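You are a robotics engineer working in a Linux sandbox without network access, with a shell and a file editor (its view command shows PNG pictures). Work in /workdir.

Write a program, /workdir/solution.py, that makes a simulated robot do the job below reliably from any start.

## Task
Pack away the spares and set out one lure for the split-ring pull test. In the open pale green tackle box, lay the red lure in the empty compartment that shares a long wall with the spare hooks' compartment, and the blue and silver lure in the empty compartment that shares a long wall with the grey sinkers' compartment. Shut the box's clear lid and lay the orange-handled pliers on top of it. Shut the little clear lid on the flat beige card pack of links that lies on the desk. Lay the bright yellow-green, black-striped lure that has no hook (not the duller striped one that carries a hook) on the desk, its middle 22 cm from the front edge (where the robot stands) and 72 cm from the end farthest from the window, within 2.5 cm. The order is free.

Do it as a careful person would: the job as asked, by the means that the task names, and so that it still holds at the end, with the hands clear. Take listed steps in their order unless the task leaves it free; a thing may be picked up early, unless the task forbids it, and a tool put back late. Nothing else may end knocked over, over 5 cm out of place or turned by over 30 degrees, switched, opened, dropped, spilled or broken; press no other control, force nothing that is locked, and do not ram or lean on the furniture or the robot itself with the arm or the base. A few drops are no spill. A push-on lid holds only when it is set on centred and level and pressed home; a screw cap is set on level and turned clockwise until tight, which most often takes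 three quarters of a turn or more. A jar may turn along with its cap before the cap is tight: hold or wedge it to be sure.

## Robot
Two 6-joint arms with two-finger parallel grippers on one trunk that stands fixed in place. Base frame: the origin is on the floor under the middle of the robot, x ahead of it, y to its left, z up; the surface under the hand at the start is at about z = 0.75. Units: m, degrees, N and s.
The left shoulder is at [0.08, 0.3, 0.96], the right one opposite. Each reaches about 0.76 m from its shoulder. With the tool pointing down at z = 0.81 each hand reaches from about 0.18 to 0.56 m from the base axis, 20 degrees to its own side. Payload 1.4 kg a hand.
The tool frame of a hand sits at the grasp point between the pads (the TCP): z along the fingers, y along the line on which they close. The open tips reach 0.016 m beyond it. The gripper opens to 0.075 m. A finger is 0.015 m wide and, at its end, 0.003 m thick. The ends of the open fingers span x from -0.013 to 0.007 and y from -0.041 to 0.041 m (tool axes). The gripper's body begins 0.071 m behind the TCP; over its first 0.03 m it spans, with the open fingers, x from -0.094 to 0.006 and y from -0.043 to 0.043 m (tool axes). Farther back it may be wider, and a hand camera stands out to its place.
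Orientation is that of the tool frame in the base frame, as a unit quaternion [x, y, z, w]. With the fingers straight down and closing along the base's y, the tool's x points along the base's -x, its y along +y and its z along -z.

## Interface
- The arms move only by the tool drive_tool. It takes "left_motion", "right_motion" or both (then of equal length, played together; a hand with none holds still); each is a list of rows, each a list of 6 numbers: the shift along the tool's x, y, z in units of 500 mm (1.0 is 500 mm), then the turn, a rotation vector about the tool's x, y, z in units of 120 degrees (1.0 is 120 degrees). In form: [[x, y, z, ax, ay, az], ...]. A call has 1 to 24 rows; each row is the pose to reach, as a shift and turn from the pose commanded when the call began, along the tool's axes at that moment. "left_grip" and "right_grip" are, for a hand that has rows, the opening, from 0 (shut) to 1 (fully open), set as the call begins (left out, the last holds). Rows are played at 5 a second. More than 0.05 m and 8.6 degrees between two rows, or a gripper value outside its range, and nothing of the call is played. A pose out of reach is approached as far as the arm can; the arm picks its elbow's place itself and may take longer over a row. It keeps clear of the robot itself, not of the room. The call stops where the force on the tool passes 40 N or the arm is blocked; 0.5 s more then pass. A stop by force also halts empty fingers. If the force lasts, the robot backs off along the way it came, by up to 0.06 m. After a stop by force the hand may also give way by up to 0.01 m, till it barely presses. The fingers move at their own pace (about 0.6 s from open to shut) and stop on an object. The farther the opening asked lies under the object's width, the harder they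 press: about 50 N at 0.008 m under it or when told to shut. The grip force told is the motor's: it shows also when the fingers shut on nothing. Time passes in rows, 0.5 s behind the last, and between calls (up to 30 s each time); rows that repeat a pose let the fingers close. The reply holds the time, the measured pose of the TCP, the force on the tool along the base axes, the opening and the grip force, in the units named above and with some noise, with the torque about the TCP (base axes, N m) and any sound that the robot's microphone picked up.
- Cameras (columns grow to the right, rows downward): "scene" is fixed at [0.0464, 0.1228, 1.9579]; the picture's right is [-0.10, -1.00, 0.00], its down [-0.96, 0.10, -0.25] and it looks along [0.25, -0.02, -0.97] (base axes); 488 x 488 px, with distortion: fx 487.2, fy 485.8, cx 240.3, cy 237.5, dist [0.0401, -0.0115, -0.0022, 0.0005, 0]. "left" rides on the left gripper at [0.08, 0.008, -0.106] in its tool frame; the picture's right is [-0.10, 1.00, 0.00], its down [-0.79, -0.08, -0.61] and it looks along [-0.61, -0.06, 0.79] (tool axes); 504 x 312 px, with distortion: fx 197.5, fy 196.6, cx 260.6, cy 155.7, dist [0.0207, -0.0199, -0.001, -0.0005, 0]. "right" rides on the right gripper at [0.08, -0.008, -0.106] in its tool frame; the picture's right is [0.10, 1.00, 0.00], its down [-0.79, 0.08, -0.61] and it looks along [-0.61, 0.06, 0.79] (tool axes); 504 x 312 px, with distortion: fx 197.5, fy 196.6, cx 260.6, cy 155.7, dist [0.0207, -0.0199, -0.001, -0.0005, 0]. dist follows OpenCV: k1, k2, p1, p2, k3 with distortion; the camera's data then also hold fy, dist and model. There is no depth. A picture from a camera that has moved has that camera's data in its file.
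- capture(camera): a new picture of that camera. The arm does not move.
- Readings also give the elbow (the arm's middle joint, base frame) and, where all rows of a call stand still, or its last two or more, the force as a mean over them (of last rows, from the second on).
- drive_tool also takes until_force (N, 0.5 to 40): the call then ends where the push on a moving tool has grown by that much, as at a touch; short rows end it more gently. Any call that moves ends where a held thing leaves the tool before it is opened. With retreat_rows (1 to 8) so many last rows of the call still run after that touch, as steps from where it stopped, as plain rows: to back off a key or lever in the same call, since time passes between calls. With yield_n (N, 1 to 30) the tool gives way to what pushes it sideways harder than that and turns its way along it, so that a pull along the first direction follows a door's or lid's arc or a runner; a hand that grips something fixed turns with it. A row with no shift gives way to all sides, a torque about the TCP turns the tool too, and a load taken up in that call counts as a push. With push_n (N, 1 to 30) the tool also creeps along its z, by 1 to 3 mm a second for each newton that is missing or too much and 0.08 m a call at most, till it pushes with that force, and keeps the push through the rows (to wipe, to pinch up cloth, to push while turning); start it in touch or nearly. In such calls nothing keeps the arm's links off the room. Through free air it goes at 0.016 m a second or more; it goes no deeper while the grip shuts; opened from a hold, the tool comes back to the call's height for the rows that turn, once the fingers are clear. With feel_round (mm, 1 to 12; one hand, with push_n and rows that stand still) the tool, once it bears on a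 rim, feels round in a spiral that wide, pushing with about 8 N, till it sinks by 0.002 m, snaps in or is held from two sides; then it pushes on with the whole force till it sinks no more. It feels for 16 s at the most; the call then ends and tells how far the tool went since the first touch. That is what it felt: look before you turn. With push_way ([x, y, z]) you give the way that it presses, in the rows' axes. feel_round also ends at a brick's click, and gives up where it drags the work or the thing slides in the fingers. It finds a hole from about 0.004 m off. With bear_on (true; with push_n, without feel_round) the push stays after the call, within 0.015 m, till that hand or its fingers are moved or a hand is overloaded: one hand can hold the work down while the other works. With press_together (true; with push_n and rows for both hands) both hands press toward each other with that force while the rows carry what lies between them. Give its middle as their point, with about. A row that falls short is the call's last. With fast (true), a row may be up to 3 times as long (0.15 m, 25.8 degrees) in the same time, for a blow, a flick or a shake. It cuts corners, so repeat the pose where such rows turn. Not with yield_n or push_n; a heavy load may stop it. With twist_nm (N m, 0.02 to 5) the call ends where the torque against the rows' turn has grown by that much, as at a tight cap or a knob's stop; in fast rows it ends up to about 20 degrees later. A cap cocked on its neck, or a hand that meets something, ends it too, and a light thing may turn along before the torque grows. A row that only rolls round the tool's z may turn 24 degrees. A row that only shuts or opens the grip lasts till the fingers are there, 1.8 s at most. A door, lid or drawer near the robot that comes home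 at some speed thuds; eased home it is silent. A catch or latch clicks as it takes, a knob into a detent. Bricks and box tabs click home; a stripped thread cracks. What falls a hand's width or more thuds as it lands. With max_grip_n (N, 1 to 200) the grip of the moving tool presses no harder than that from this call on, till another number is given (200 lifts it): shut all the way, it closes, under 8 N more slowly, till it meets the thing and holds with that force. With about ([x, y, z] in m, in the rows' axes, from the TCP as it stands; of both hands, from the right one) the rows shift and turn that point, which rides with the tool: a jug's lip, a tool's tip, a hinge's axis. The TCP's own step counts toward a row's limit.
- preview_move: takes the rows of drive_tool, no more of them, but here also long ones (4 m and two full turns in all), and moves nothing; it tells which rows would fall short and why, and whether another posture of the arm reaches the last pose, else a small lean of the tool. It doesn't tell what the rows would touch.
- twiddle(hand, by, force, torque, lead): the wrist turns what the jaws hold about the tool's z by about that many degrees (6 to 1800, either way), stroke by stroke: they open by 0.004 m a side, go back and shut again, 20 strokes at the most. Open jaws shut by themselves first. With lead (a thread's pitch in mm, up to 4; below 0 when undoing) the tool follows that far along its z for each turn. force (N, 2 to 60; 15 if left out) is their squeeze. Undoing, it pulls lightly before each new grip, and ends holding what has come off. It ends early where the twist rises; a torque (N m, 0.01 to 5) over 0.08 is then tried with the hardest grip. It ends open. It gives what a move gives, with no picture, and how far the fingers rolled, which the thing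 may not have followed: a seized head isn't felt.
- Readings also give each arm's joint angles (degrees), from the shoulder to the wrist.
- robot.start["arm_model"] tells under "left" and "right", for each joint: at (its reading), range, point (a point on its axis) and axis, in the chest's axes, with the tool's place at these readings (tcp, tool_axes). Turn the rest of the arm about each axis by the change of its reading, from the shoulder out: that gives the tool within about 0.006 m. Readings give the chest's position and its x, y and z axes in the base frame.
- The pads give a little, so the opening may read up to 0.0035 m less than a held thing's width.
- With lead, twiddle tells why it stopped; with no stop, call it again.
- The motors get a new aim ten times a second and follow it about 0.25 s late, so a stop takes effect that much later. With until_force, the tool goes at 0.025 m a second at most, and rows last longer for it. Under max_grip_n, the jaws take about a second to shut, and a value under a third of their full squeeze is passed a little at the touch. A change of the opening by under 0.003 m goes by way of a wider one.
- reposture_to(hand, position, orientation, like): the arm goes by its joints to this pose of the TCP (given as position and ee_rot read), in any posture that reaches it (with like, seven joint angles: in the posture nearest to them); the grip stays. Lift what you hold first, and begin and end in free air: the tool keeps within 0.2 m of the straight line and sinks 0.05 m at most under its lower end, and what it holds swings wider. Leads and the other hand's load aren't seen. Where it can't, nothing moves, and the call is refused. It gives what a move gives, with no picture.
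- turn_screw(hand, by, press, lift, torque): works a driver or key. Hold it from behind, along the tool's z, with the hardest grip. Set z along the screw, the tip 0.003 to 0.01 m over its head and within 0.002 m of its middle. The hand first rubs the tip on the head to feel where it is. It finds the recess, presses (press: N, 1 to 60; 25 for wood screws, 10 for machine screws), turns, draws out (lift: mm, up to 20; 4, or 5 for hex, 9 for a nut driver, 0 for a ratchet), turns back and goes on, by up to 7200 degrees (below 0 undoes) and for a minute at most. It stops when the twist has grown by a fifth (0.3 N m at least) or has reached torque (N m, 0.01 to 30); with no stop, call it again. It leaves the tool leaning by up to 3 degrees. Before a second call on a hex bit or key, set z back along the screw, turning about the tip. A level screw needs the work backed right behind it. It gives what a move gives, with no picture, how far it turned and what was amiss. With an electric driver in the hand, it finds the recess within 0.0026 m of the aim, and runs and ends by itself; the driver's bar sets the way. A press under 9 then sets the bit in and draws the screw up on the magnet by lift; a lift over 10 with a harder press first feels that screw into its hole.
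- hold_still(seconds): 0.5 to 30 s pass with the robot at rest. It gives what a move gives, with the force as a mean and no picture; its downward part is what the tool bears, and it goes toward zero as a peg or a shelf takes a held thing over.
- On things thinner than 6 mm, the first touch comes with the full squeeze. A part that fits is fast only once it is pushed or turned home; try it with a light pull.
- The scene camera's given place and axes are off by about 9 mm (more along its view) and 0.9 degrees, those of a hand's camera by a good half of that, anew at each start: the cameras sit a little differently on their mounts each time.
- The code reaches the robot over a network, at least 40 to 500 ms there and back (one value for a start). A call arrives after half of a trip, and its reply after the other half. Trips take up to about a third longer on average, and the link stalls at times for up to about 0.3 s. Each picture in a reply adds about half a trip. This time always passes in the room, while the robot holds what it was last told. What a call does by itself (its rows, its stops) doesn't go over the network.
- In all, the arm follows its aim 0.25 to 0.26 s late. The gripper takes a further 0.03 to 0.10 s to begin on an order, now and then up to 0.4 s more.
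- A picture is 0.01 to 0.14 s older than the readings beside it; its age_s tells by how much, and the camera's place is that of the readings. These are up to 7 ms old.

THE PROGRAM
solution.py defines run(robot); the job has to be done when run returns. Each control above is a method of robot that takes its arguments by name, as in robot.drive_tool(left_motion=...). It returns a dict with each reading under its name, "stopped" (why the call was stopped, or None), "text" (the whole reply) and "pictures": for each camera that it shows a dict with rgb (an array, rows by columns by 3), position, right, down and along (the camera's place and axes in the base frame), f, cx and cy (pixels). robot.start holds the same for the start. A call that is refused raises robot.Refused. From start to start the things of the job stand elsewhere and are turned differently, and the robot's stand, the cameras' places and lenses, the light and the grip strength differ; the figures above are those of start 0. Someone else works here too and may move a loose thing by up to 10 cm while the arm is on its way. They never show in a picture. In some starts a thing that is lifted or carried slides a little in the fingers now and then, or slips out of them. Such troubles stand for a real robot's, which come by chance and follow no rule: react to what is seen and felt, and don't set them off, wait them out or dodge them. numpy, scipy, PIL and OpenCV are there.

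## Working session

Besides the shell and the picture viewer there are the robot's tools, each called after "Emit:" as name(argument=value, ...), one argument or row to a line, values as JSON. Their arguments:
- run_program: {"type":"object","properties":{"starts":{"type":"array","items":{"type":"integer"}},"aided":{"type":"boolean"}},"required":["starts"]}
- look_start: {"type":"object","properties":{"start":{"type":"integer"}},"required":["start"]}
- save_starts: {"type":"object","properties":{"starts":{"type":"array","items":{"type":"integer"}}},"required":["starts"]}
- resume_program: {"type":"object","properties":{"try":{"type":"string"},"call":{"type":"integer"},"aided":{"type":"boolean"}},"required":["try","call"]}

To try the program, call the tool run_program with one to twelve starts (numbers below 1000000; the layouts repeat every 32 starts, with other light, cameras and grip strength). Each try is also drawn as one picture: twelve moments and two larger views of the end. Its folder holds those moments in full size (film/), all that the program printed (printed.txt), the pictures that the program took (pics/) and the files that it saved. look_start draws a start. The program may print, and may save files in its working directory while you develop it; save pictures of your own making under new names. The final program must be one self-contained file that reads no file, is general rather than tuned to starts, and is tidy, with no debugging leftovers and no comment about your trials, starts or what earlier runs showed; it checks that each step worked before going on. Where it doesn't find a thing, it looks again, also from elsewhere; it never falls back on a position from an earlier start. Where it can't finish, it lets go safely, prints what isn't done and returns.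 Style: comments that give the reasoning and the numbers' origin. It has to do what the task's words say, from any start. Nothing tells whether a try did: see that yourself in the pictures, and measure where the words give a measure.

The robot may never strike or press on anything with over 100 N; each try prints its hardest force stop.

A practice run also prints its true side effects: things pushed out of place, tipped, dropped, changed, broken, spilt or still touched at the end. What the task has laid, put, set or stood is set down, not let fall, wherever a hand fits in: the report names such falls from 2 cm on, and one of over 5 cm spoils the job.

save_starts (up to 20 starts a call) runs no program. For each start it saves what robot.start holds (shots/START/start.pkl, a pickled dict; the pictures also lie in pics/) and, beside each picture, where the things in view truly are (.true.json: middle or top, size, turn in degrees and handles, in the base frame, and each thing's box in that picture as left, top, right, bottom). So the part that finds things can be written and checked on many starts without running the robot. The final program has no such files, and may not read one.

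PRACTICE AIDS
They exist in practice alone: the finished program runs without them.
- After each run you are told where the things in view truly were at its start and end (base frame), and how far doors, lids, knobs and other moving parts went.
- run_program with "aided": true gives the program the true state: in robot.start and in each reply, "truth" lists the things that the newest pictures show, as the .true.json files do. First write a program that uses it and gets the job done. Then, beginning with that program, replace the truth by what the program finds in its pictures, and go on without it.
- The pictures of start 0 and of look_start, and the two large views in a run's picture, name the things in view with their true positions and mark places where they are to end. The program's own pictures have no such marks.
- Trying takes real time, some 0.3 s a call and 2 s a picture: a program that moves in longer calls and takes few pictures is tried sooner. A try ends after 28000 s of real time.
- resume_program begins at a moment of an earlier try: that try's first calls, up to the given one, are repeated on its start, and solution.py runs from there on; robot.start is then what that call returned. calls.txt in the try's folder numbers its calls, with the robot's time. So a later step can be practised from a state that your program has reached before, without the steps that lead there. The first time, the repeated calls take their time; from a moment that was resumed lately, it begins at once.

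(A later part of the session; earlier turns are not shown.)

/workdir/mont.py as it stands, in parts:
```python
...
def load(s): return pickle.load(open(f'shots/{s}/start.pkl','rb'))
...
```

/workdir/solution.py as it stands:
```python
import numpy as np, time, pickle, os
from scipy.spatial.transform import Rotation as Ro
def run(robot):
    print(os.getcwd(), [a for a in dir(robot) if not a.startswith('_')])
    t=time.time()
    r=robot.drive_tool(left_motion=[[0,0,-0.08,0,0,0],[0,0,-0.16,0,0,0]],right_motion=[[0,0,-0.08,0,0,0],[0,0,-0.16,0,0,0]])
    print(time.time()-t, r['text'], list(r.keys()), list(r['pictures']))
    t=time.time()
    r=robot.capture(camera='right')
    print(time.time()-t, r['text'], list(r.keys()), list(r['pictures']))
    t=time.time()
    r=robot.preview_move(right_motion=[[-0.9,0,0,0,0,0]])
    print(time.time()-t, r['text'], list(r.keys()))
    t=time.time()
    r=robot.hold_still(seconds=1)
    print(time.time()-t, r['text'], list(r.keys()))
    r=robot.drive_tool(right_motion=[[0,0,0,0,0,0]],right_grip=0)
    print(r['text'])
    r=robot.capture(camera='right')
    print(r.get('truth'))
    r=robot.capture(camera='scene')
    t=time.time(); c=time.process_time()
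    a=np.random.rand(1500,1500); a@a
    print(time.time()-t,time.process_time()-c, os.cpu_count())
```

View /workdir/v/a.png

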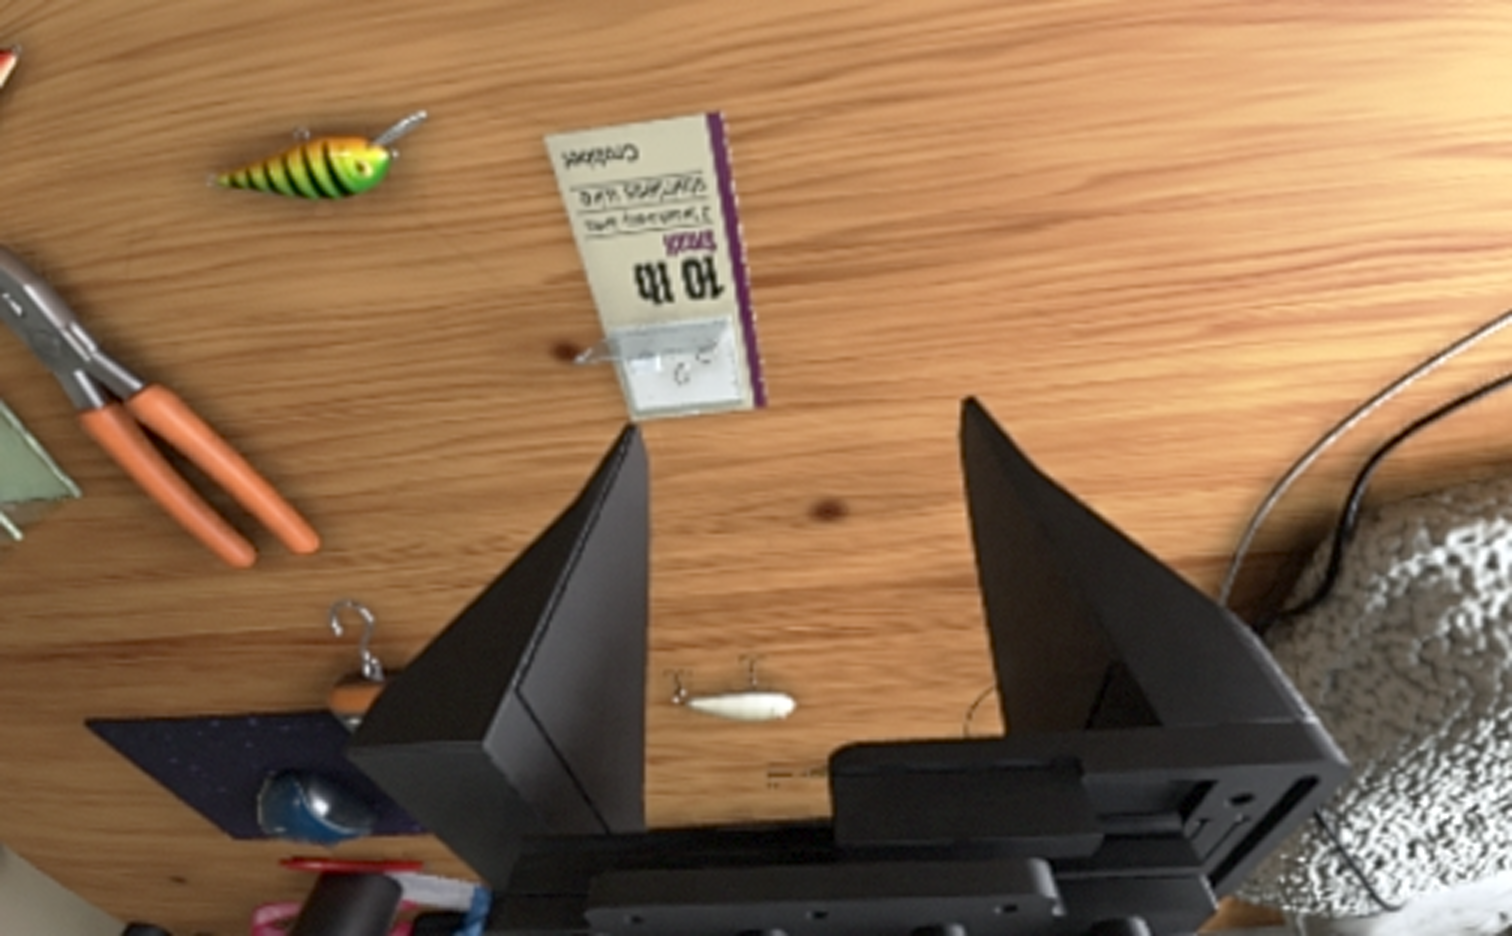

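View /workdir/v/b.png

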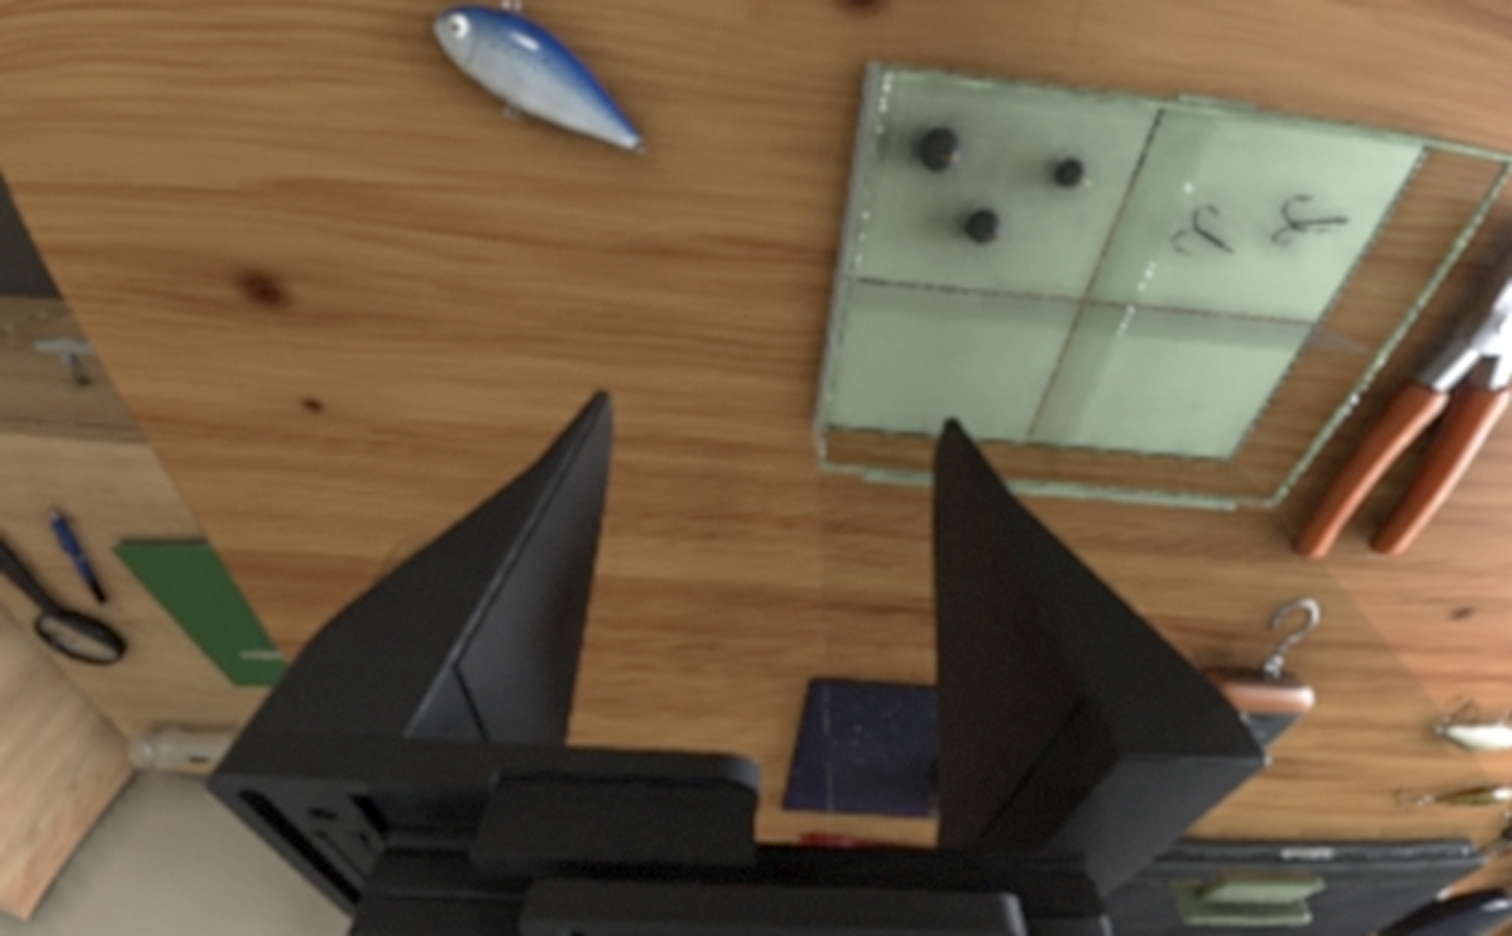

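```bash
cd /workdir; mkdir -p lib; cat > lib/base.py <<'E'
import numpy as np
import cv2
from scipy.spatial.transform import Rotation
from scipy.optimize import least_squares

def rot(v): return Rotation.from_rotvec(np.asarray(v, float)).as_matrix()
def rotvec(R): return Rotation.from_matrix(R).as_rotvec()
DOWN = np.diag([-1.0, 1.0, -1.0])
def tool_axes(yaw, pitch=0.0, roll=0.0):
    return rot([0, 0, np.radians(yaw)]) @ rot([np.radians(roll), 0, 0]) @ rot([0, -np.radians(pitch), 0]) @ DOWN

class Chain:
    J = [0, 1, 3, 4, 5, 6]
    def __init__(self, m, chest):
        self.at = np.radians(np.array(m['at'])[self.J])
        self.range = np.radians(np.array(m['range'])[self.J])
        self.point = np.array(m['point'])[self.J] + chest
        a = np.array(m['axis'])[self.J]
        self.axis = a / np.linalg.norm(a, axis=1)[:, None]
        self.tcp = np.array(m['tcp']) + chest
        u, _, vt = np.linalg.svd(np.array(m['tool_axes']).T)
        self.R0 = u @ vt
    def fk(self, q):
        R = np.eye(3); t = np.zeros(3); P = []; A = []
        for i in range(6):
            P.append(R @ self.point[i] + t); A.append(R @ self.axis[i])
            Ri = cv2.Rodrigues(self.axis[i] * (q[i] - self.at[i]))[0]
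            t = t + R @ (self.point[i] - Ri @ self.point[i]); R = R @ Ri
        return R @ self.tcp + t, R @ self.R0, np.array(P), np.array(A)
    def ik(self, p, R, q):
        q = q.copy()
        for _ in range(40):
            pp, RR, P, A = self.fk(q)
            e = np.r_[p - pp, 0.2 * cv2.Rodrigues(R @ RR.T)[0].ravel()]
            if np.linalg.norm(e) < 2e-4: return q
            J = np.vstack([np.cross(A, pp - P).T, 0.2 * A.T])
            d = np.linalg.solve(J.T @ J + 1e-4 * np.eye(6), J.T @ e)
            q = np.clip(q + d * min(1, 0.5 / np.abs(d).max()), self.range[:, 0] + .03, self.range[:, 1] - .03)
        return None

class Arm:
    def __init__(self, robot, side):
        self.robot = robot; self.side = side; self.r = robot.start
        self.chain = Chain(robot.start['arm_model'][side], np.array(robot.start['chest position']))
        self.cp, self.cR = self.pose()
    def pose(self):
        return np.array(self.r[self.side + '_position']), Rotation.from_quat(self.r[self.side + '_ee_rot']).as_matrix()
    def q(self): return np.radians(np.array(self.r[self.side + '_joint angles'])[Chain.J])
    def go(self, p, R, grip=None, step=0.03, hold=1, **kw):
        p = np.array(p, float)
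        d = self.cR.T @ (p - self.cp); w = rotvec(self.cR.T @ R)
        n = int(max(1, np.ceil(np.linalg.norm(d) / step), np.ceil(np.degrees(np.linalg.norm(w)) / 8)))
        if n + hold > 24:
            self.go((p + self.cp) / 2, self.cR @ rot(w / 2), grip, step, 0, **kw)
            return self.go(p, R, grip, step, hold, **kw)
        rows = [list(np.r_[d * min(k / n, 1) / 0.5, np.degrees(w) * min(k / n, 1) / 120]) for k in range(1, n + 1 + hold)]
        a = {self.side + '_motion': [[float(x) for x in r] for r in rows]}
        if grip is not None: a[self.side + '_grip'] = grip
        self.r = self.robot.drive_tool(**a, **kw)
        self.cp, self.cR = p, R
        if self.r['stopped']:
            print('stopped', self.r['stopped']); self.cp, self.cR = self.pose()
        return self.r
E
cat lib/base.py > solution.py; cat >> solution.py <<'E'
import pickle
def run(robot):
    rng=np.random.default_rng(1)
    A={s:Arm(robot,s) for s in ('left','right')}
    log=[]
    def shot(s,cam=None):
        r=robot.capture(camera=cam or s)
        log.append(dict(side=s,cam=cam or s,pic=r['pictures'][cam or s],read={k:v for k,v in A[s].r.items() if k not in('pictures','text')},cp=A[s].cp,cR=A[s].cR,truth=r.get('truth')))
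    for s,sg in (('left',1),('right',-1)):
        A[s].go([0.36,sg*0.3,0.98],tool_axes(0,10))
        A[s].go([0.14,sg*0.60,1.0],tool_axes(sg*70,15))
    shot('left','scene')
    for s,sg in (('right',-1),('left',1)):
        a=A[s]
        a.go([0.33,sg*0.3,0.98],tool_axes(0,5))
        n=0
        while n<30:
            if s=='right': p=[rng.uniform(.28,.55),rng.uniform(-.45,.1),rng.uniform(.96,1.0)]
            else: p=[rng.uniform(.28,.55),rng.uniform(.13,.33),rng.uniform(.84,.95)]
            R=tool_axes(rng.uniform(-100,100),rng.uniform(-25,15),rng.uniform(-15,15))
            ok=True; q=a.q()
            for t in np.linspace(0,1,8):
                q=a.chain.ik(a.cp+(p-a.cp)*t,a.cR@rot(t*rotvec(a.cR.T@R)),q)
                if q is None or q[2]<0.4: ok=False;break
            if not ok: continue
            a.go(p,R); shot(s); n+=1
            pp,RR=a.pose()
            print(s,np.round(1000*(pp-p)),np.round(np.degrees(rotvec(RR@R.T)),1),np.round(1000*(a.chain.fk(a.q())[0]-pp),1),a.r[s+'_force'])
        a.go([0.33,sg*0.3,0.98],tool_axes(0,5))
        a.go([0.14,sg*0.60,1.0],tool_axes(sg*70,15))
    pickle.dump(dict(start=robot.start,log=log),open('log.pkl','wb'))
E
```

```text
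(no output)
```

Emit:
run_program(
  starts=[0],
  aided=true,
)

```text
start 0: the program ran to its end; ended at 208 s after 131 calls; force stops 0; side effects: none; picture: runs/004_start0/film.png
truly, at the start (base frame, m): red lure middle [0.291, 0.016, 0.756], turned 101.0 degrees; back left tackle box compartment top [0.434, -0.131, 0.753], turned -90.0 degrees; blue lure middle [0.345, -0.382, 0.756], turned 65.0 degrees; back right tackle box compartment top [0.434, -0.229, 0.753], turned -90.0 degrees; tackle box lid middle [0.478, -0.18, 0.858], turned to 95.0 degrees (shut 0.0, open 115.0); link pack lid middle [0.41, 0.247, 0.782], turned to 100.0 degrees (shut 0.0, open 170.0); pliers middle [0.432, 0.002, 0.758], turned -172.0 degrees; tackle box middle [0.399, -0.18, 0.768], turned -90.0 degrees; lime lure middle [0.34, 0.137, 0.756], turned -90.0 degrees; desk front top [0.385, 0.02, 0.75], turned -90.0 degrees; link pack catch middle [0.41, 0.247, 0.801], turned to -0.0 degrees (shut 0.0, open 30.0); large sinker middle [0.352, -0.252, 0.765], turned -90.0 degrees; small link pack middle [0.4, 0.25, 0.754], turned -90.0 degrees; middle sinker middle [0.375, -0.23, 0.764], turned -90.0 degrees; tackle box catch middle [0.476, -0.18, 0.931], turned to -0.0 degrees (shut 0.0, open 30.0); small sinker middle [0.355, -0.205, 0.762], turned -90.0 degrees
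truly, at the end (base frame, m): red lure middle [0.291, 0.016, 0.756], turned 101.0 degrees; back left tackle box compartment top [0.434, -0.131, 0.753], turned -90.0 degrees; blue lure middle [0.345, -0.382, 0.756], turned 65.0 degrees; back right tackle box compartment top [0.434, -0.229, 0.753], turned -90.0 degrees; tackle box lid middle [0.478, -0.18, 0.858], turned to 95.0 degrees (shut 0.0, open 115.0); link pack lid middle [0.41, 0.247, 0.782], turned to 100.0 degrees (shut 0.0, open 170.0); pliers middle [0.432, 0.002, 0.758], turned -172.0 degrees; tackle box middle [0.399, -0.18, 0.768], turned -90.0 degrees; lime lure middle [0.34, 0.137, 0.756], turned -90.0 degrees; desk front top [0.385, 0.02, 0.75], turned -90.0 degrees; laptop charger middle [0.325, 0.84, 0.8], turned -90.0 degrees
truly, parts that move: tackle box lid turns from 0 (shut) to 115 (open) degrees: 95 at the start, 95 to 95 on the way, 95 at the end; link pack lid turns from 0 (shut) to 170 (open) degrees: 100 at the start, 100 to 100 on the way, 100 at the end; link pack catch turns from 0 (shut) to 30 (open) degrees: -0 at the start, -0 to -0 on the way, -0 at the end; tackle box catch turns from 0 (shut) to 30 (open) degrees: -0 at the start, -0 to -0 on the way, -0 at the end; scale hook turns from -100 (shut) to 100 (open) degrees: -0.1 at the start, -0.1 to -0.1 on the way, -0.1 at the end; battery lid turns from 0 (shut) to 120 (open) degrees: -0 at the start, -0 to -0 on the way, -0 at the end; scale power button slides from 0 (shut) to 2 (open) mm: -0 at the start, -0 to -0 on the way, -0 at the end; scale zero button slides from 0 (shut) to 2 (open) mm: -0 at the start, -0 to -0 on the way, -0 at the end
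-4.0, -1.5]
right [-1.  1. -5.] [-0.2  0.8  0.8] [ 0.3  0.1 -0.1] [3.4, 0.3, -0.6]
right [2. 1. 1.] [ 0.2 -0.5 -0.2] [-0.   0.1 -0.3] [1.9, 0.6, 1.0]
right [-0. -0.  0.] [-0.5 -0.1  0.5] [0.1 0.  0.4] [1.7, 0.4, 1.6]
right [ 0.  1. -1.] [ 0.1  0.5 -0.7] [0.4 0.3 0.3] [3.0, 1.2, 1.1]
right [-1. -0.  2.] [ 0.1 -0.6 -0.2] [0.1 0.4 0.3] [-5.4, -3.6, -2.1]
right [ 2. -1.  3.] [ 0.4 -0.5  0.2] [ 0.3 -0.1  0.2] [-5.7, -6.9, -3.7]
left [-1.  1.  1.] [-0.3 -0.5  0.7] [0.2 0.5 0.1] [-4.2, 1.6, -1.4]
left [-1. -0.  4.] [-0.4 -0.1  0.4] [-0.   0.7  0.3] [-2.4, 0.7, 0.5]
left [0. 2. 0.] [ 0.4  0.7 -0.2] [ 0.1 -0.3  0.1] [3.0, -1.6, -1.2]
left [-0. -2. -1.] [-0.1  0.5 -0.5] [-0.  -0.1  0.1] [3.9, -3.1, 1.9]
left [1. 0. 2.] [ 0.3 -0.7  0.2] [0.  0.  0.4] [-0.6, -0.7, 1.3]
left [-1.  0.  1.] [-0.6 -0.2  0.6] [-0.3  0.  -0.1] [-7.4, 3.2, -2.4]
left [-2. -1. -1.] [ 0.2  0.5 -0.6] [0.3 0.2 0. ] [1.7, -0.5, 0.6]
left [-2. -2.  1.] [ 0.4 -0.  -0.4] [-0.1  0.4  0.4] [-7.8, 0.1, -1.3]
left [-2. -1. -4.] [ 0.   0.8 -0.4] [ 0.3 -0.3 -0.3] [1.8, 1.2, -2.0]
left [-1. -0. -2.] [-0.4  0.6  0.7] [0.4 0.2 0.2] [7.6, 2.3, -0.8]
left [ 0. -0.  3.] [-0.7 -0.2  0.5] [-0.  -0.3 -0.2] [1.5, -1.1, 1.7]
left [-2. -1. -4.] [ 0.5  0.7 -0.5] [ 0.1 -0.   0.2] [0.5, -1.0, -1.6]
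left [-0.  1. -3.] [0.3 0.8 0.4] [-0.2  0.1  0. ] [4.3, 0.1, -0.7]
left [ 0.  1. -2.] [ 0.2  0.4 -0.2] [ 0.1  0.5 -0.2] [5.2, -2.4, -0.2]
left [-1.  0.  3.] [-0.3 -0.2  0.5] [ 0.3  0.1 -0.2] [-2.5, 2.0, -0.5]
left [ 1. -2.  4.] [-0.1 -1.1  0.2] [ 0.  -0.4  0.3] [-7.6, 2.7, -1.0]
left [-1. -2. -2.] [ 0.2  0.8 -0.8] [0.1 0.1 0.3] [3.4, -1.8, 0.5]
left [ 2. -1.  3.] [-0.6 -0.6  0.2] [0.3 0.  0.4] [1.2, 0.9, 1.6]
left [-2. -0. -2.] [ 0.4  0.8 -0.4] [0.1 0.1 0. ] [3.2, 0.0, -1.3]
left [-1.  3. -5.] [0.1 0.6 0.5] [-0.1  0.2 -0.2] [-0.3, 0.7, -1.3]
left [-0.  3.  1.] [-0.3 -0.5  0.1] [-0.2 -0.1 -0. ] [-4.3, 2.0, -1.5]
left [-1. -1. -0.] [ 0.2  0.6 -0.4] [ 0.1  0.1 -0.1] [4.2, -1.7, -0.8]
left [-1.  0.  0.] [ 0.3 -0.6 -0.6] [-0.1 -0.4 -0.1] [-5.0, -2.2, -1.3]
left [-1. -0. -4.] [-0.2  0.7 -0.1] [-0.   0.4 -0.2] [3.8, -1.1, 0.4]
left [-2. -1.  0.] [ 0.1 -0.3  0. ] [ 0.  -0.   0.2] [-5.7, -1.4, -0.6]
left [-1.  0. -2.] [-0.1  0.4  0.4] [0.4 0.2 0.1] [3.3, -1.6, -0.7]
left [-2.  0. -5.] [ 0.2  0.5 -0.5] [0.3 0.1 0.5] [-0.6, -0.6, -2.5]
left [-0.  3. -2.] [0.3 0.6 0.5] [0.2 0.1 0.2] [1.9, 0.3, 0.0]
left [-1. -2.  2.] [-0.4 -0.1 -0.2] [-0.2  0.1 -0.3] [-4.3, 0.6, -1.6]
left [ 0.  1. -2.] [ 0.5  0.4 -0.2] [-0.3 -0.1  0.4] [4.3, 0.3, -0.1]
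```

```bash
cd /workdir; cat > lib/cam.py <<'E'
DESK_Z=0.75
class View:
    def __init__(self, pic):
        self.rgb = np.asarray(pic['rgb'])
        self.p = np.array(pic['position'], float)
        u, _, vt = np.linalg.svd(np.array([pic['right'], pic['down'], pic['along']]).T)
        self.R = u @ vt
        self.K = np.array([[pic['f'], 0, pic['cx']], [0, pic.get('fy', pic['f']), pic['cy']], [0, 0, 1.0]])
        self.dist = np.array(pic.get('dist', np.zeros(5)), float)
    def project(self, X):
        c = (np.asarray(X) - self.p) @ self.R
        z = np.maximum(c[..., 2], 1e-3)
        x, y = c[..., 0] / z, c[..., 1] / z
        k1, k2, p1, p2, k3 = self.dist
        r2 = np.minimum(x * x + y * y, 2.9)
        g = 1 + r2 * (k1 + r2 * (k2 + r2 * k3))
        xd = x * g + 2 * p1 * x * y + p2 * (r2 + 2 * x * x)
        yd = y * g + p1 * (r2 + 2 * y * y) + 2 * p2 * x * y
        return np.stack([self.K[0, 0] * xd + self.K[0, 2], self.K[1, 1] * yd + self.K[1, 2]], -1)
    def rays(self, uv):
        uv = np.asarray(uv, float)
        n = cv2.undistortPointsIter(uv.reshape(-1, 1, 2), self.K, self.dist, None, None, (cv2.TERM_CRITERIA_COUNT, 20, 0)).reshape(-1, 2)
        return (np.c_[n, np.ones(len(n))] @ self.R.T).reshape(uv.shape[:-1] + (3,))
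    def on_plane(self, uv, z):
        d = self.rays(uv)
        return self.p + d * ((z - self.p[2]) / np.minimum(d[..., 2:], -1e-3))
    def ortho(self, x0, x1, y0, y1, res, z=DESK_Z, img=None):
        xs = np.arange(x1, x0, -res); ys = np.arange(y1, y0, -res)
        X = np.stack(list(np.meshgrid(xs, ys, indexing='ij')) + [np.full((len(xs), len(ys)), z)], -1)
        uv = self.project(X).astype(np.float32)
        return cv2.remap(self.rgb if img is None else img, uv[..., 0], uv[..., 1], cv2.INTER_CUBIC)
E
cat > t1.py <<'E'
exec(open('lib/base.py').read()); exec(open('lib/cam.py').read())
import pickle
L=pickle.load(open('runs/004_start0/log.pkl','rb'))['log']
ims=[View(L[i]['pic']).ortho(0.15,0.85,-0.65,0.55,0.0016) for i in (0,1,2,3,31,32)]
m=np.vstack([np.hstack(ims[i:i+2]) for i in (0,2,4)])
cv2.imwrite('v/a.png',m[...,::-1])
E
python3 t1.py
```

```text
(no output)
```

View /workdir/v/a.png

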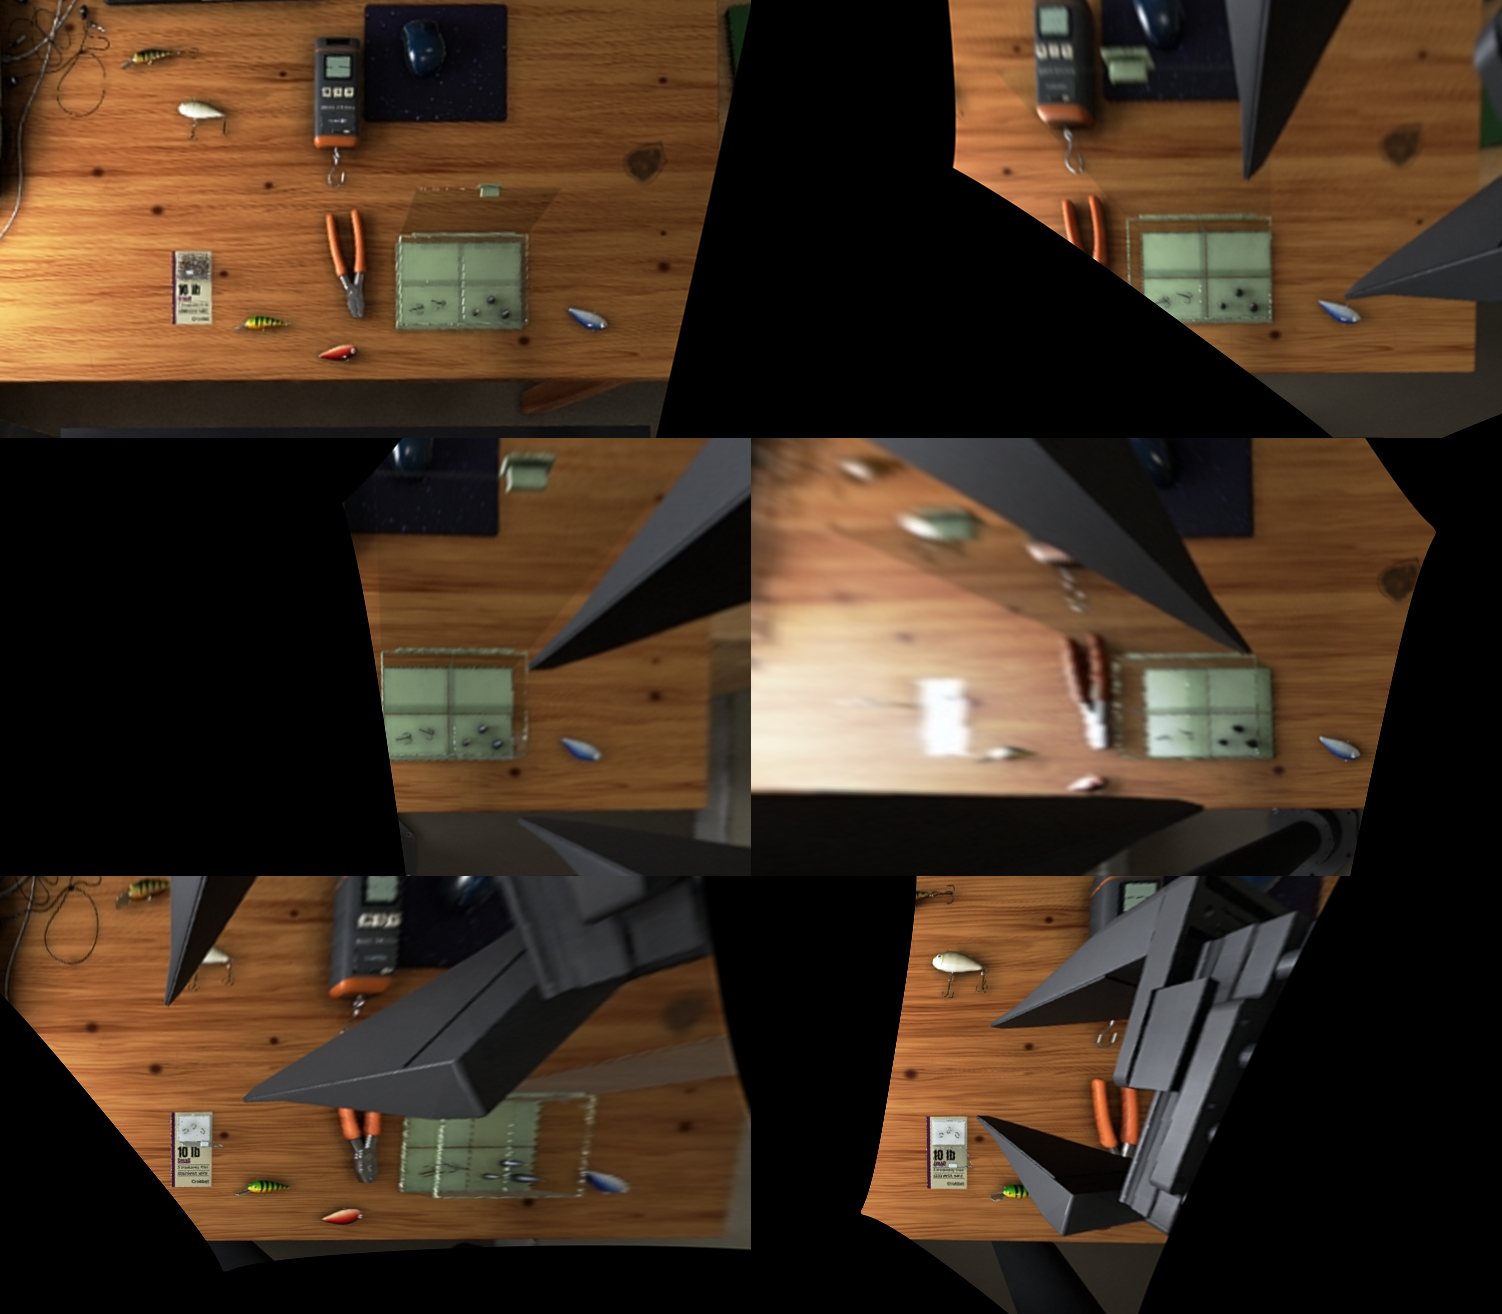

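```bash
cd /workdir; cat > lib/reg.py <<'E'
RES=0.002
X1,Y1=0.95,0.70
NX,NY=380,720
def grid_xy(r,c): return np.stack([X1-RES*np.asarray(r),Y1-RES*np.asarray(c)],-1)
def gauss(a,s): return cv2.GaussianBlur(a,(0,0),s)
def wood_mask(rgb):
    f=gauss(rgb.astype(np.float32),0.7)+1
    r,g,b=f[...,0],f[...,1],f[...,2]
    return (r>35)&(r>1.12*g)&(g>1.12*b)&(g>0.38*r)&(f.max(-1)<253)
def grain(v,hand=True,box=None):
    r0,r1,c0,c1=box or (0,NX,0,NY)
    k=2
    rr=r0+(np.arange((r1-r0)*k)+0.5)/k-0.5; cc=c0+(np.arange((c1-c0)*k)+0.5)/k-0.5
    X=np.empty((len(rr),len(cc),3),np.float32); X[...,0]=(X1-RES*rr)[:,None]; X[...,1]=(Y1-RES*cc)[None]; X[...,2]=DESK_Z
    uv=v.project(X).astype(np.float32)
    L=np.log(v.rgb[...,:2].astype(np.float32).mean(-1)+8)
    m=wood_mask(v.rgb).astype(np.uint8)
    m=cv2.morphologyEx(m,cv2.MORPH_CLOSE,np.ones((3,3),np.uint8))
    m=cv2.erode(m,np.ones((3,3),np.uint8),borderValue=0).astype(np.float32)
    L=cv2.remap(L,uv[...,0],uv[...,1],cv2.INTER_CUBIC); m=cv2.remap(m,uv[...,0],uv[...,1],cv2.INTER_LINEAR)
    d=X-v.p.astype(np.float32); dist=np.linalg.norm(d,axis=-1); z=d@v.R[:,2].astype(np.float32)
    m*=(z>0.02)
    if hand: m*=(z/v.K[0,0]*dist/-d[...,2]<0.0045)&(-d[...,2]/dist>0.45)
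    sz=(c1-c0,r1-r0)
    L=cv2.resize(L,sz,interpolation=cv2.INTER_AREA); m=(cv2.resize(m,sz,interpolation=cv2.INTER_AREA)>0.99).astype(np.float32)
    B=(gauss(L*m,0.9)/(gauss(m,0.9)+1e-4)-gauss(L*m,4)/(gauss(m,4)+1e-4))*m
    s=np.sqrt(gauss(B*B,8)/(gauss(m,8)+1e-4)+1e-4)
    return np.clip(B/s,-4,4),m
def coarse(v,T,M,Tm,Mm,sp,sr,reach=22,P=24):
    rng=np.random.default_rng(0)
    S=[];C=[]
    Tp=cv2.copyMakeBorder(Tm,reach,reach,reach,reach,cv2.BORDER_CONSTANT)
    for r in range(0,NX-P,P//2):
        for c in range(0,NY-P,P//2):
            m=M[r:r+P,c:c+P]
            if m.mean()<0.5: continue
            s=cv2.matchTemplate(Tp[r:r+P+2*reach,c:c+P+2*reach],T[r:r+P,c:c+P],cv2.TM_CCORR_NORMED)
            S.append(np.maximum(np.nan_to_num(s),0)**2); C.append((r+P/2-.5,c+P/2-.5))
    if len(S)<4: return None
    S=np.array(S);C=np.array(C); X=np.c_[grid_xy(C[:,0],C[:,1]),np.full(len(C),DESK_Z)]
    J=jac(v,X)
    sig=np.r_[[sp]*3,[sr]*3]
    def score(H,S):
        d=np.clip(np.rint(-np.einsum('nij,hj->hni',J,H)/RES).astype(int)+reach,0,2*reach)
        return S[np.arange(len(S))[None],d[...,0],d[...,1]].sum(1)-0.02*len(S)**.5*((H/sig)**2).sum(1)
    H=rng.normal(size=(6000,6))*sig
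    for blur,keep in ((2.5,200),(1.8,150),(1.2,100),(0.8,60),(0.6,40),(0.5,20)):
        Sb=np.array([gauss(s,blur) for s in S])
        sc=score(H,Sb); E=H[np.argsort(-sc)[:keep]]
        a=rng.integers(keep,size=(3,2000))
        H=np.vstack([E,E[a[0]]+0.5*(E[a[1]]-E[a[2]])+rng.normal(size=(2000,6))*sig*0.02])
    sc=score(H,S)
    return H[np.argmax(sc)],sc.max()/len(S)
def jac(v,X):
    d=X-v.p
    J=np.zeros((len(X),3,6)); J[:,:,:3]=np.eye(3)
    for k in range(3): J[:,:,3+k]=np.cross(np.eye(3)[k],d)
    return J[:,:2]-(d[:,:2]/d[:,2:])[:,:,None]*J[:,2:]
def nudge(v,h): v.p=v.p+h[:3]; v.R=rot(h[3:])@v.R
def flow(T,M,Tm,Mm,P=12):
    m=cv2.erode(M*Mm,np.ones((3,3),np.uint8))
    A=0.5*(T+Tm); gr,gc=np.gradient(A); e=(T-Tm)
    def S(a): 
        a=a*m; return a[:a.shape[0]//P*P,:a.shape[1]//P*P].reshape(a.shape[0]//P,P,-1,P).sum((1,3))
    n=S(np.ones_like(m)); ok=n>0.3*P*P
    g1=np.gradient(T); g2=np.gradient(Tm)
    H=np.stack([S(gr*gr),S(gr*gc),S(gr*gc),S(gc*gc)],-1)[ok].reshape(-1,2,2)
    b=np.stack([S(gr*e),S(gc*e)],-1)[ok]
    ncc=(S(T*Tm)/np.sqrt(S(T*T)*S(Tm*Tm)+1e-6))[ok]
    var=(S(e*e)/np.maximum(n,1))[ok]
    r,c=np.nonzero(ok)
    X=np.c_[grid_xy(r*P+P/2-.5,c*P+P/2-.5),np.full(len(r),DESK_Z)]
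    w=np.clip(ncc-0.3,0,1)/(var+0.1)/15
    return X,H*w[:,None,None]/RES**2,-b*w[:,None]/RES,ncc
def fine(v,Tm,Mm,it=6,sp=0.02,sr=0.05):
    for k in range(it):
        T,M=grain(v)
        X,H,b,ncc=flow(T,M,Tm,Mm)
        J=jac(v,X)
        A=np.einsum('nia,nij,njb->ab',J,H,J); g=np.einsum('nia,ni->a',J,b)
        h=np.linalg.solve(A+np.diag(1/np.r_[[sp]*3,[sr]*3]**2),g)
        nudge(v,1.3*h)
    return A,np.median(ncc) if len(ncc) else 0,len(ncc)
E
cat > t1.py <<'E'
for f in 'base cam reg'.split(): exec(open(f'lib/{f}.py').read())
import pickle,time,sys
D=pickle.load(open(sys.argv[1]+'/log.pkl','rb'));L=D['log']
sv=View(L[0]['pic']); Tm,Mm=grain(sv,False)
out=[]
for i in range(1,len(L)):
    t=time.time()
    v=View(L[i]['pic']); v0=View(L[i]['pic'])
    T,M=grain(v)
    c=coarse(v,T,M,Tm,Mm,0.012,0.04)
    if c is None: continue
    nudge(v,c[0]); A,ncc,n=fine(v,Tm,Mm)
    sd=np.sqrt(np.diag(np.linalg.inv(A+np.eye(6))))
    if i%3==0: print(i,'%.2f %.2f %d'%(c[1],ncc,n),np.round(1000*(v.p-v0.p),1),np.round(np.degrees(rotvec(v.R@v0.R.T)),1),np.round(1000*sd[:3],1),np.round(np.degrees(sd[3:]),2),'%.1fs'%(time.time()-t))
    out.append((i,v.p,v.R,A,ncc))
    if i==31: cv2.imwrite('v/a.png',np.vstack([Tm,grain(v)[0]])*40+128)
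pickle.dump(out,open(sys.argv[1]+'/reg.pkl','wb'))
E
python3 t1.py runs/004_start0
```

```text
3 0.55 0.91 257 [-2.   5.8 -8.6] [ 0.6  2.1 -0.2] [0.2 0.6 0.4] [0.08 0.04 0.05] 2.6s
6 0.51 0.87 311 [-0.4 -6.1 -7.7] [-1.9  1.3 -0.5] [0.3 0.5 0.5] [0.05 0.06 0.03] 2.8s
9 0.50 0.88 332 [ 2.1 -6.2 -7.8] [-1.2  1.7 -0.4] [0.3 0.5 0.4] [0.04 0.06 0.03] 4.7s
12 0.47 0.88 279 [ 3.6  3.2 -4.3] [ 0.1  1.7 -0.2] [0.4 0.5 0.5] [0.06 0.08 0.03] 3.8s
15 0.51 0.86 352 [-1.4 -3.2 -9.1] [-1.5  1.4 -0.4] [0.2 0.6 0.4] [0.06 0.04 0.04] 6.0s
18 0.44 0.87 275 [  2.4  -7.8 -18.2] [-1.8  2.2 -0.5] [0.2 0.4 0.2] [0.06 0.03 0.04] 5.2s
21 0.45 0.85 375 [ 3.2  1.1 -5.8] [-0.3  1.7 -0.2] [0.3 0.4 0.4] [0.04 0.06 0.02] 6.7s
24 0.44 0.85 302 [ -3.6  -5.4 -10.9] [-1.8  1.5 -0.3] [0.3 0.5 0.3] [0.06 0.04 0.03] 4.0s
27 0.55 0.90 286 [  1.8  -2.4 -11.2] [-1.   1.8 -0. ] [0.2 0.6 0.3] [0.07 0.04 0.04] 4.5s
30 0.59 0.92 289 [-0.7 -5.2 -9.7] [-2.4  1.2 -0.4] [0.3 0.4 0.5] [0.06 0.06 0.04] 5.4s
33 0.54 0.90 262 [ 1.3 -1.6 -3. ] [ 1.1  2.6 -0.4] [0.3 0.4 0.5] [0.05 0.09 0.03] 5.2s
36 0.50 0.92 360 [-3.3 -3.3 -4.9] [ 0.8  2.8 -0.4] [0.2 0.3 0.3] [0.04 0.05 0.03] 3.9s
39 0.62 0.92 278 [-0.1 -8.3 -7.9] [-1.6  2.1 -0.4] [0.4 0.5 0.2] [0.07 0.07 0.03] 3.5s
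42 0.51 0.90 336 [-1.9 -4.9 -4.2] [ 0.7  2.7 -0.6] [0.2 0.4 0.3] [0.04 0.05 0.03] 3.1s
45 0.54 0.91 364 [-0.4 -0.2 -4.2] [ 1.3  2.6 -0.4] [0.2 0.3 0.3] [0.03 0.04 0.03] 3.3s
48 0.48 0.92 260 [-1.4 -2.3 -2.9] [ 0.9  3.  -0.4] [0.1 0.5 0.4] [0.05 0.05 0.04] 3.4s
51 0.58 0.92 452 [-0.5 -2.5 -3.7] [ 0.8  2.7 -0.3] [0.2 0.3 0.3] [0.03 0.05 0.02] 4.1s
54 0.44 0.92 293 [ -2.    0.7 -11.4] [ 0.8  3.1 -0.4] [0.2 0.4 0.3] [0.05 0.04 0.04] 4.4s
57 0.48 0.92 324 [-3.8 -5.1 -4.4] [ 1.   2.8 -0.7] [0.2 0.4 0.4] [0.05 0.05 0.03] 4.3s
60 0.52 0.91 243 [ 0.9 -1.3 -7.1] [ 0.6  2.3 -0.3] [0.3 0.7 0.4] [0.09 0.06 0.05] 4.0s[ WARN:0@145.170] global loadsave.cpp:1063 imwrite_ Unsupported depth image for selected encoder is fallbacked to CV_8U.
```

View /workdir/v/a.png

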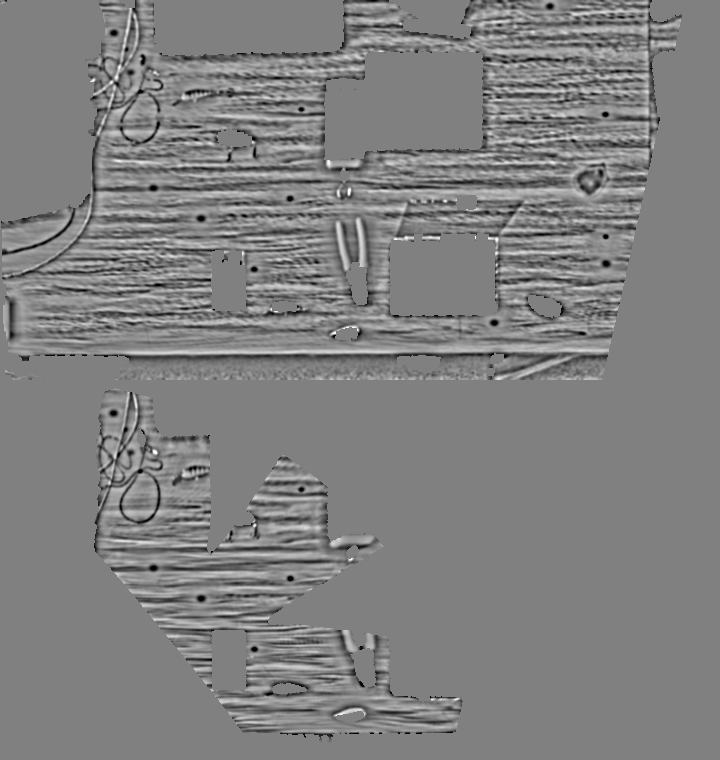

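```bash
cd /workdir; cat > t2.py <<'E'
for f in 'base cam reg'.split(): exec(open(f'lib/{f}.py').read())
import pickle,time,sys,os
np.set_printoptions(linewidth=200,suppress=True,precision=2)
d=sys.argv[1]
D=pickle.load(open(d+'/log.pkl','rb'));L=D['log']
sv=View(L[0]['pic']); Tm,Mm=grain(sv,False)
ch={s:Chain(D['start']['arm_model'][s],np.array(D['start']['chest position'])) for s in('left','right')}
if not os.path.exists(d+'/lin.pkl'):
    rows=[]
    for i,p,R,A,ncc in pickle.load(open(d+'/reg.pkl','rb')):
        if ncc<0.7: print('skip',i); continue
        v=View(L[i]['pic']); v0=View(L[i]['pic']); v.p,v.R=p,R
        X,H,b,_=flow(*grain(v),Tm,Mm); J=jac(v,X); Js=jac(sv,X)
        A=np.einsum('nia,nij,njb->ab',J,H,J); B=np.linalg.solve(A,np.einsum('nia,nij,njb->ab',J,H,Js))
        rows.append((i,np.r_[p-v0.p,rotvec(R@v0.R.T)],B,A))
    pickle.dump(rows,open(d+'/lin.pkl','wb'))
rows=pickle.load(open(d+'/lin.pkl','rb'))
def feats(i,kinds):
    e=L[i]; s=e['side']; q=np.radians(np.array(e['read'][s+'_joint angles'])[Chain.J])
    qp=np.radians(np.array(L[i-1]['read'][s+'_joint angles'])[Chain.J])
    v=View(e['pic']); p,R,P,Ax=ch[s].fk(q)
    Jq=np.vstack([np.cross(Ax,v.p-P).T,Ax.T])
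    Jm=np.zeros((6,6)); Jm[:3,:3]=R; Jm[3:,3:]=R
    coms=[(1,(P[1]+P[2])/2,1.2),(2,(P[2]+P[3])/2,1.0),(3,P[4],0.45),(4,P[5],0.4),(5,p+R@[-0.03,0,-0.09],0.7)]
    tau=np.array([sum(m*9.81*Ax[j]@np.cross(c-P[j],[0,0,-1]) for k,c,m in coms if k>=j) for j in range(6)])
    F={'off':(Jq,[0.02]*6),'mount':(Jm,[0.004]*3+[0.008]*3),'sag':(Jq*tau,[0.005,0.005,0.005,0.02,0.02,0.02]),
       'dir':(Jq*np.sign(q-qp),[0.01]*6),'gsign':(Jq*np.tanh(tau/0.1),[0.01]*6),'gain':(Jq*(q-ch[s].at),[0.01]*6),'base':(np.block([[np.eye(3),np.zeros((3,3))],[np.zeros((3,6))]]),[0.003]*6)}
    return np.hstack([F[k][0] for k in kinds]),np.concatenate([F[k][1] for k in kinds]),Jq,p-v.p,tau
for kinds in (['off','mount'],['off','mount','sag'],['off','mount','dir'],['off','mount','gsign'],['off','mount','gain'],['off','mount','sag','gsign'],['off','mount','sag','gsign','dir','gain','base']):
    n=6*len(kinds); A=[];y=[];W=[]
    for i,h,B,Ai in rows:
        F,sg,Jq,lever,tau=feats(i,kinds); a=np.zeros((6,6+2*n)); a[:,:6]=-B; o=6+n*(L[i]['side']=='left'); a[:,o:o+n]=F
        C=np.linalg.inv(Ai)*2+Jq@Jq.T*0.002**2+np.diag([0.0003**2]*3+[0.0005**2]*3)
        W.append(np.linalg.cholesky(np.linalg.inv(C)).T);A.append(a);y.append(h)
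    pr=np.r_[[0.007]*3,[0.01]*3,sg,sg]
    x=np.linalg.lstsq(np.vstack([w@a for w,a in zip(W,A)]+[np.diag(1/pr)]),np.r_[np.concatenate([w@h for w,h in zip(W,y)]),0*pr],rcond=None)[0]
    r=np.array([h-a@x for a,h in zip(A,y)])
    rt=np.array([rr[:3]+np.cross(rr[3:],feats(i,kinds)[3]) for rr,(i,*_) in zip(r,rows)])
    print(kinds,'rms tcp mm',1000*rt.std(0),'deg',np.degrees(r[:,3:].std(0)))
    if len(kinds)!=3 and len(kinds)>2:
        print(' scene',1000*x[:3],np.degrees(x[3:6]))
        for k,nm in enumerate(kinds): print('  ',nm,np.degrees(x[6+6*k:12+6*k]),np.degrees(x[6+n+6*k:12+n+6*k]))
E
python3 t2.py runs/004_start0
```

```text
['off', 'mount'] rms tcp mm [0.91 1.24 0.93] deg [0.18 0.19 0.18]
['off', 'mount', 'sag'] rms tcp mm [0.6  1.23 0.79] deg [0.18 0.1  0.17]
['off', 'mount', 'dir'] rms tcp mm [0.96 0.95 0.84] deg [0.17 0.18 0.09]
['off', 'mount', 'gsign'] rms tcp mm [0.65 1.23 0.96] deg [0.18 0.12 0.17]
['off', 'mount', 'gain'] rms tcp mm [0.76 1.04 0.81] deg [0.17 0.13 0.14]
['off', 'mount', 'sag', 'gsign'] rms tcp mm [0.57 1.2  0.8 ] deg [0.18 0.1  0.17]
 scene [ 4.22 -3.32 19.56] [0.52 0.61 0.18]
   off [ 0.32 -0.31 -0.06  1.52  0.33  0.42] [-0.84 -0.18  0.02  2.38 -0.05 -1.03]
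   mount [-0.2   0.1   0.34 -0.03 -0.29  0.06] [-0.03 -0.17  0.24  0.1   0.01  0.23]
   sag [ 0.    0.04  0.17 -0.03  0.09  0.17] [-0.    0.01  0.18 -0.03 -0.31  0.1 ]
   gsign [ 0.   -0.08 -0.02  0.18  0.04  0.41] [ 0.   -0.04  0.01  0.14  0.1   0.24]
['off', 'mount', 'sag', 'gsign', 'dir', 'gain', 'base'] rms tcp mm [0.32 0.68 0.71] deg [0.17 0.09 0.09]
 scene [ 4.61 -5.2  23.78] [0.62 0.68 0.09]
   off [ 0.38 -0.35 -0.22  1.75  0.29  0.58] [-0.32  0.09 -0.12  2.71 -0.01 -0.67]
   mount [-0.19  0.11  0.28 -0.02 -0.3   0.05] [-0.01 -0.15  0.16  0.15  0.06  0.17]
   sag [ 0.    0.06  0.14 -0.12  0.36  0.12] [ 0.   -0.01  0.11  0.02 -0.25 -0.02]
   gsign [-0.   -0.09 -0.06  0.16 -0.    0.29] [ 0.    0.02 -0.03  0.13  0.11 -0.06]
   dir [-0.11  0.02  0.04  0.   -0.07 -0.02] [-0.16 -0.03  0.02 -0.02 -0.05 -0.02]
   gain [-0.05 -0.08 -0.09  0.07  0.35  0.02] [-0.    0.35  0.04  0.09  0.25 -0.01]
   base [-0.05 -0.12 -0.07 -0.   -0.   -0.  ] [ 0.    0.18 -0.09 -0.   -0.   -0.  ]
```

```bash
cd /workdir; cat > solution.py <<'E'
import numpy as np, pickle
exec(open('/workdir/lib/base.py').read())
def run(robot):
    A={s:Arm(robot,s) for s in ('left','right')}
    log=[]
    def shot(s,cam=None):
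        r=robot.capture(camera=cam or s)
        log.append(dict(side=s,cam=cam or s,pic=r['pictures'][cam or s],read={k:v for k,v in A[s].r.items() if k not in('pictures','text')}))
    A['right'].go([0.36,-0.3,0.98],tool_axes(0,10))
    a=A['left']
    a.go([0.42,0.3,0.88],tool_axes(60,-10))
    for g in (1,0.5,0):
        a.go(a.cp,a.cR,grip=g,hold=3); shot('left')
    # look at the left hand with the right camera
    a.go([0.40,0.14,0.92],tool_axes(0,0),grip=1)
    A['right'].go([0.33,-0.2,1.02],tool_axes(0,20))
    A['right'].go([0.38,-0.10,1.04],tool_axes(90,25)); shot('right')
    a.go([0.40,0.14,0.92],tool_axes(-90,0),grip=1); shot('right')
    a.go([0.40,0.14,0.92],tool_axes(-90,0),grip=0.4,hold=3); shot('right')
    log.append(a.r)
    pickle.dump(dict(start=robot.start,log=log),open('log.pkl','wb'))
E
python3 - <<'E'
s=open('/workdir/solution.py').read().replace("exec(open('/workdir/lib/base.py').read())",open('/workdir/lib/base.py').read())
open('/workdir/solution.py','w').write(s)
E
```

```text
(no output)
```

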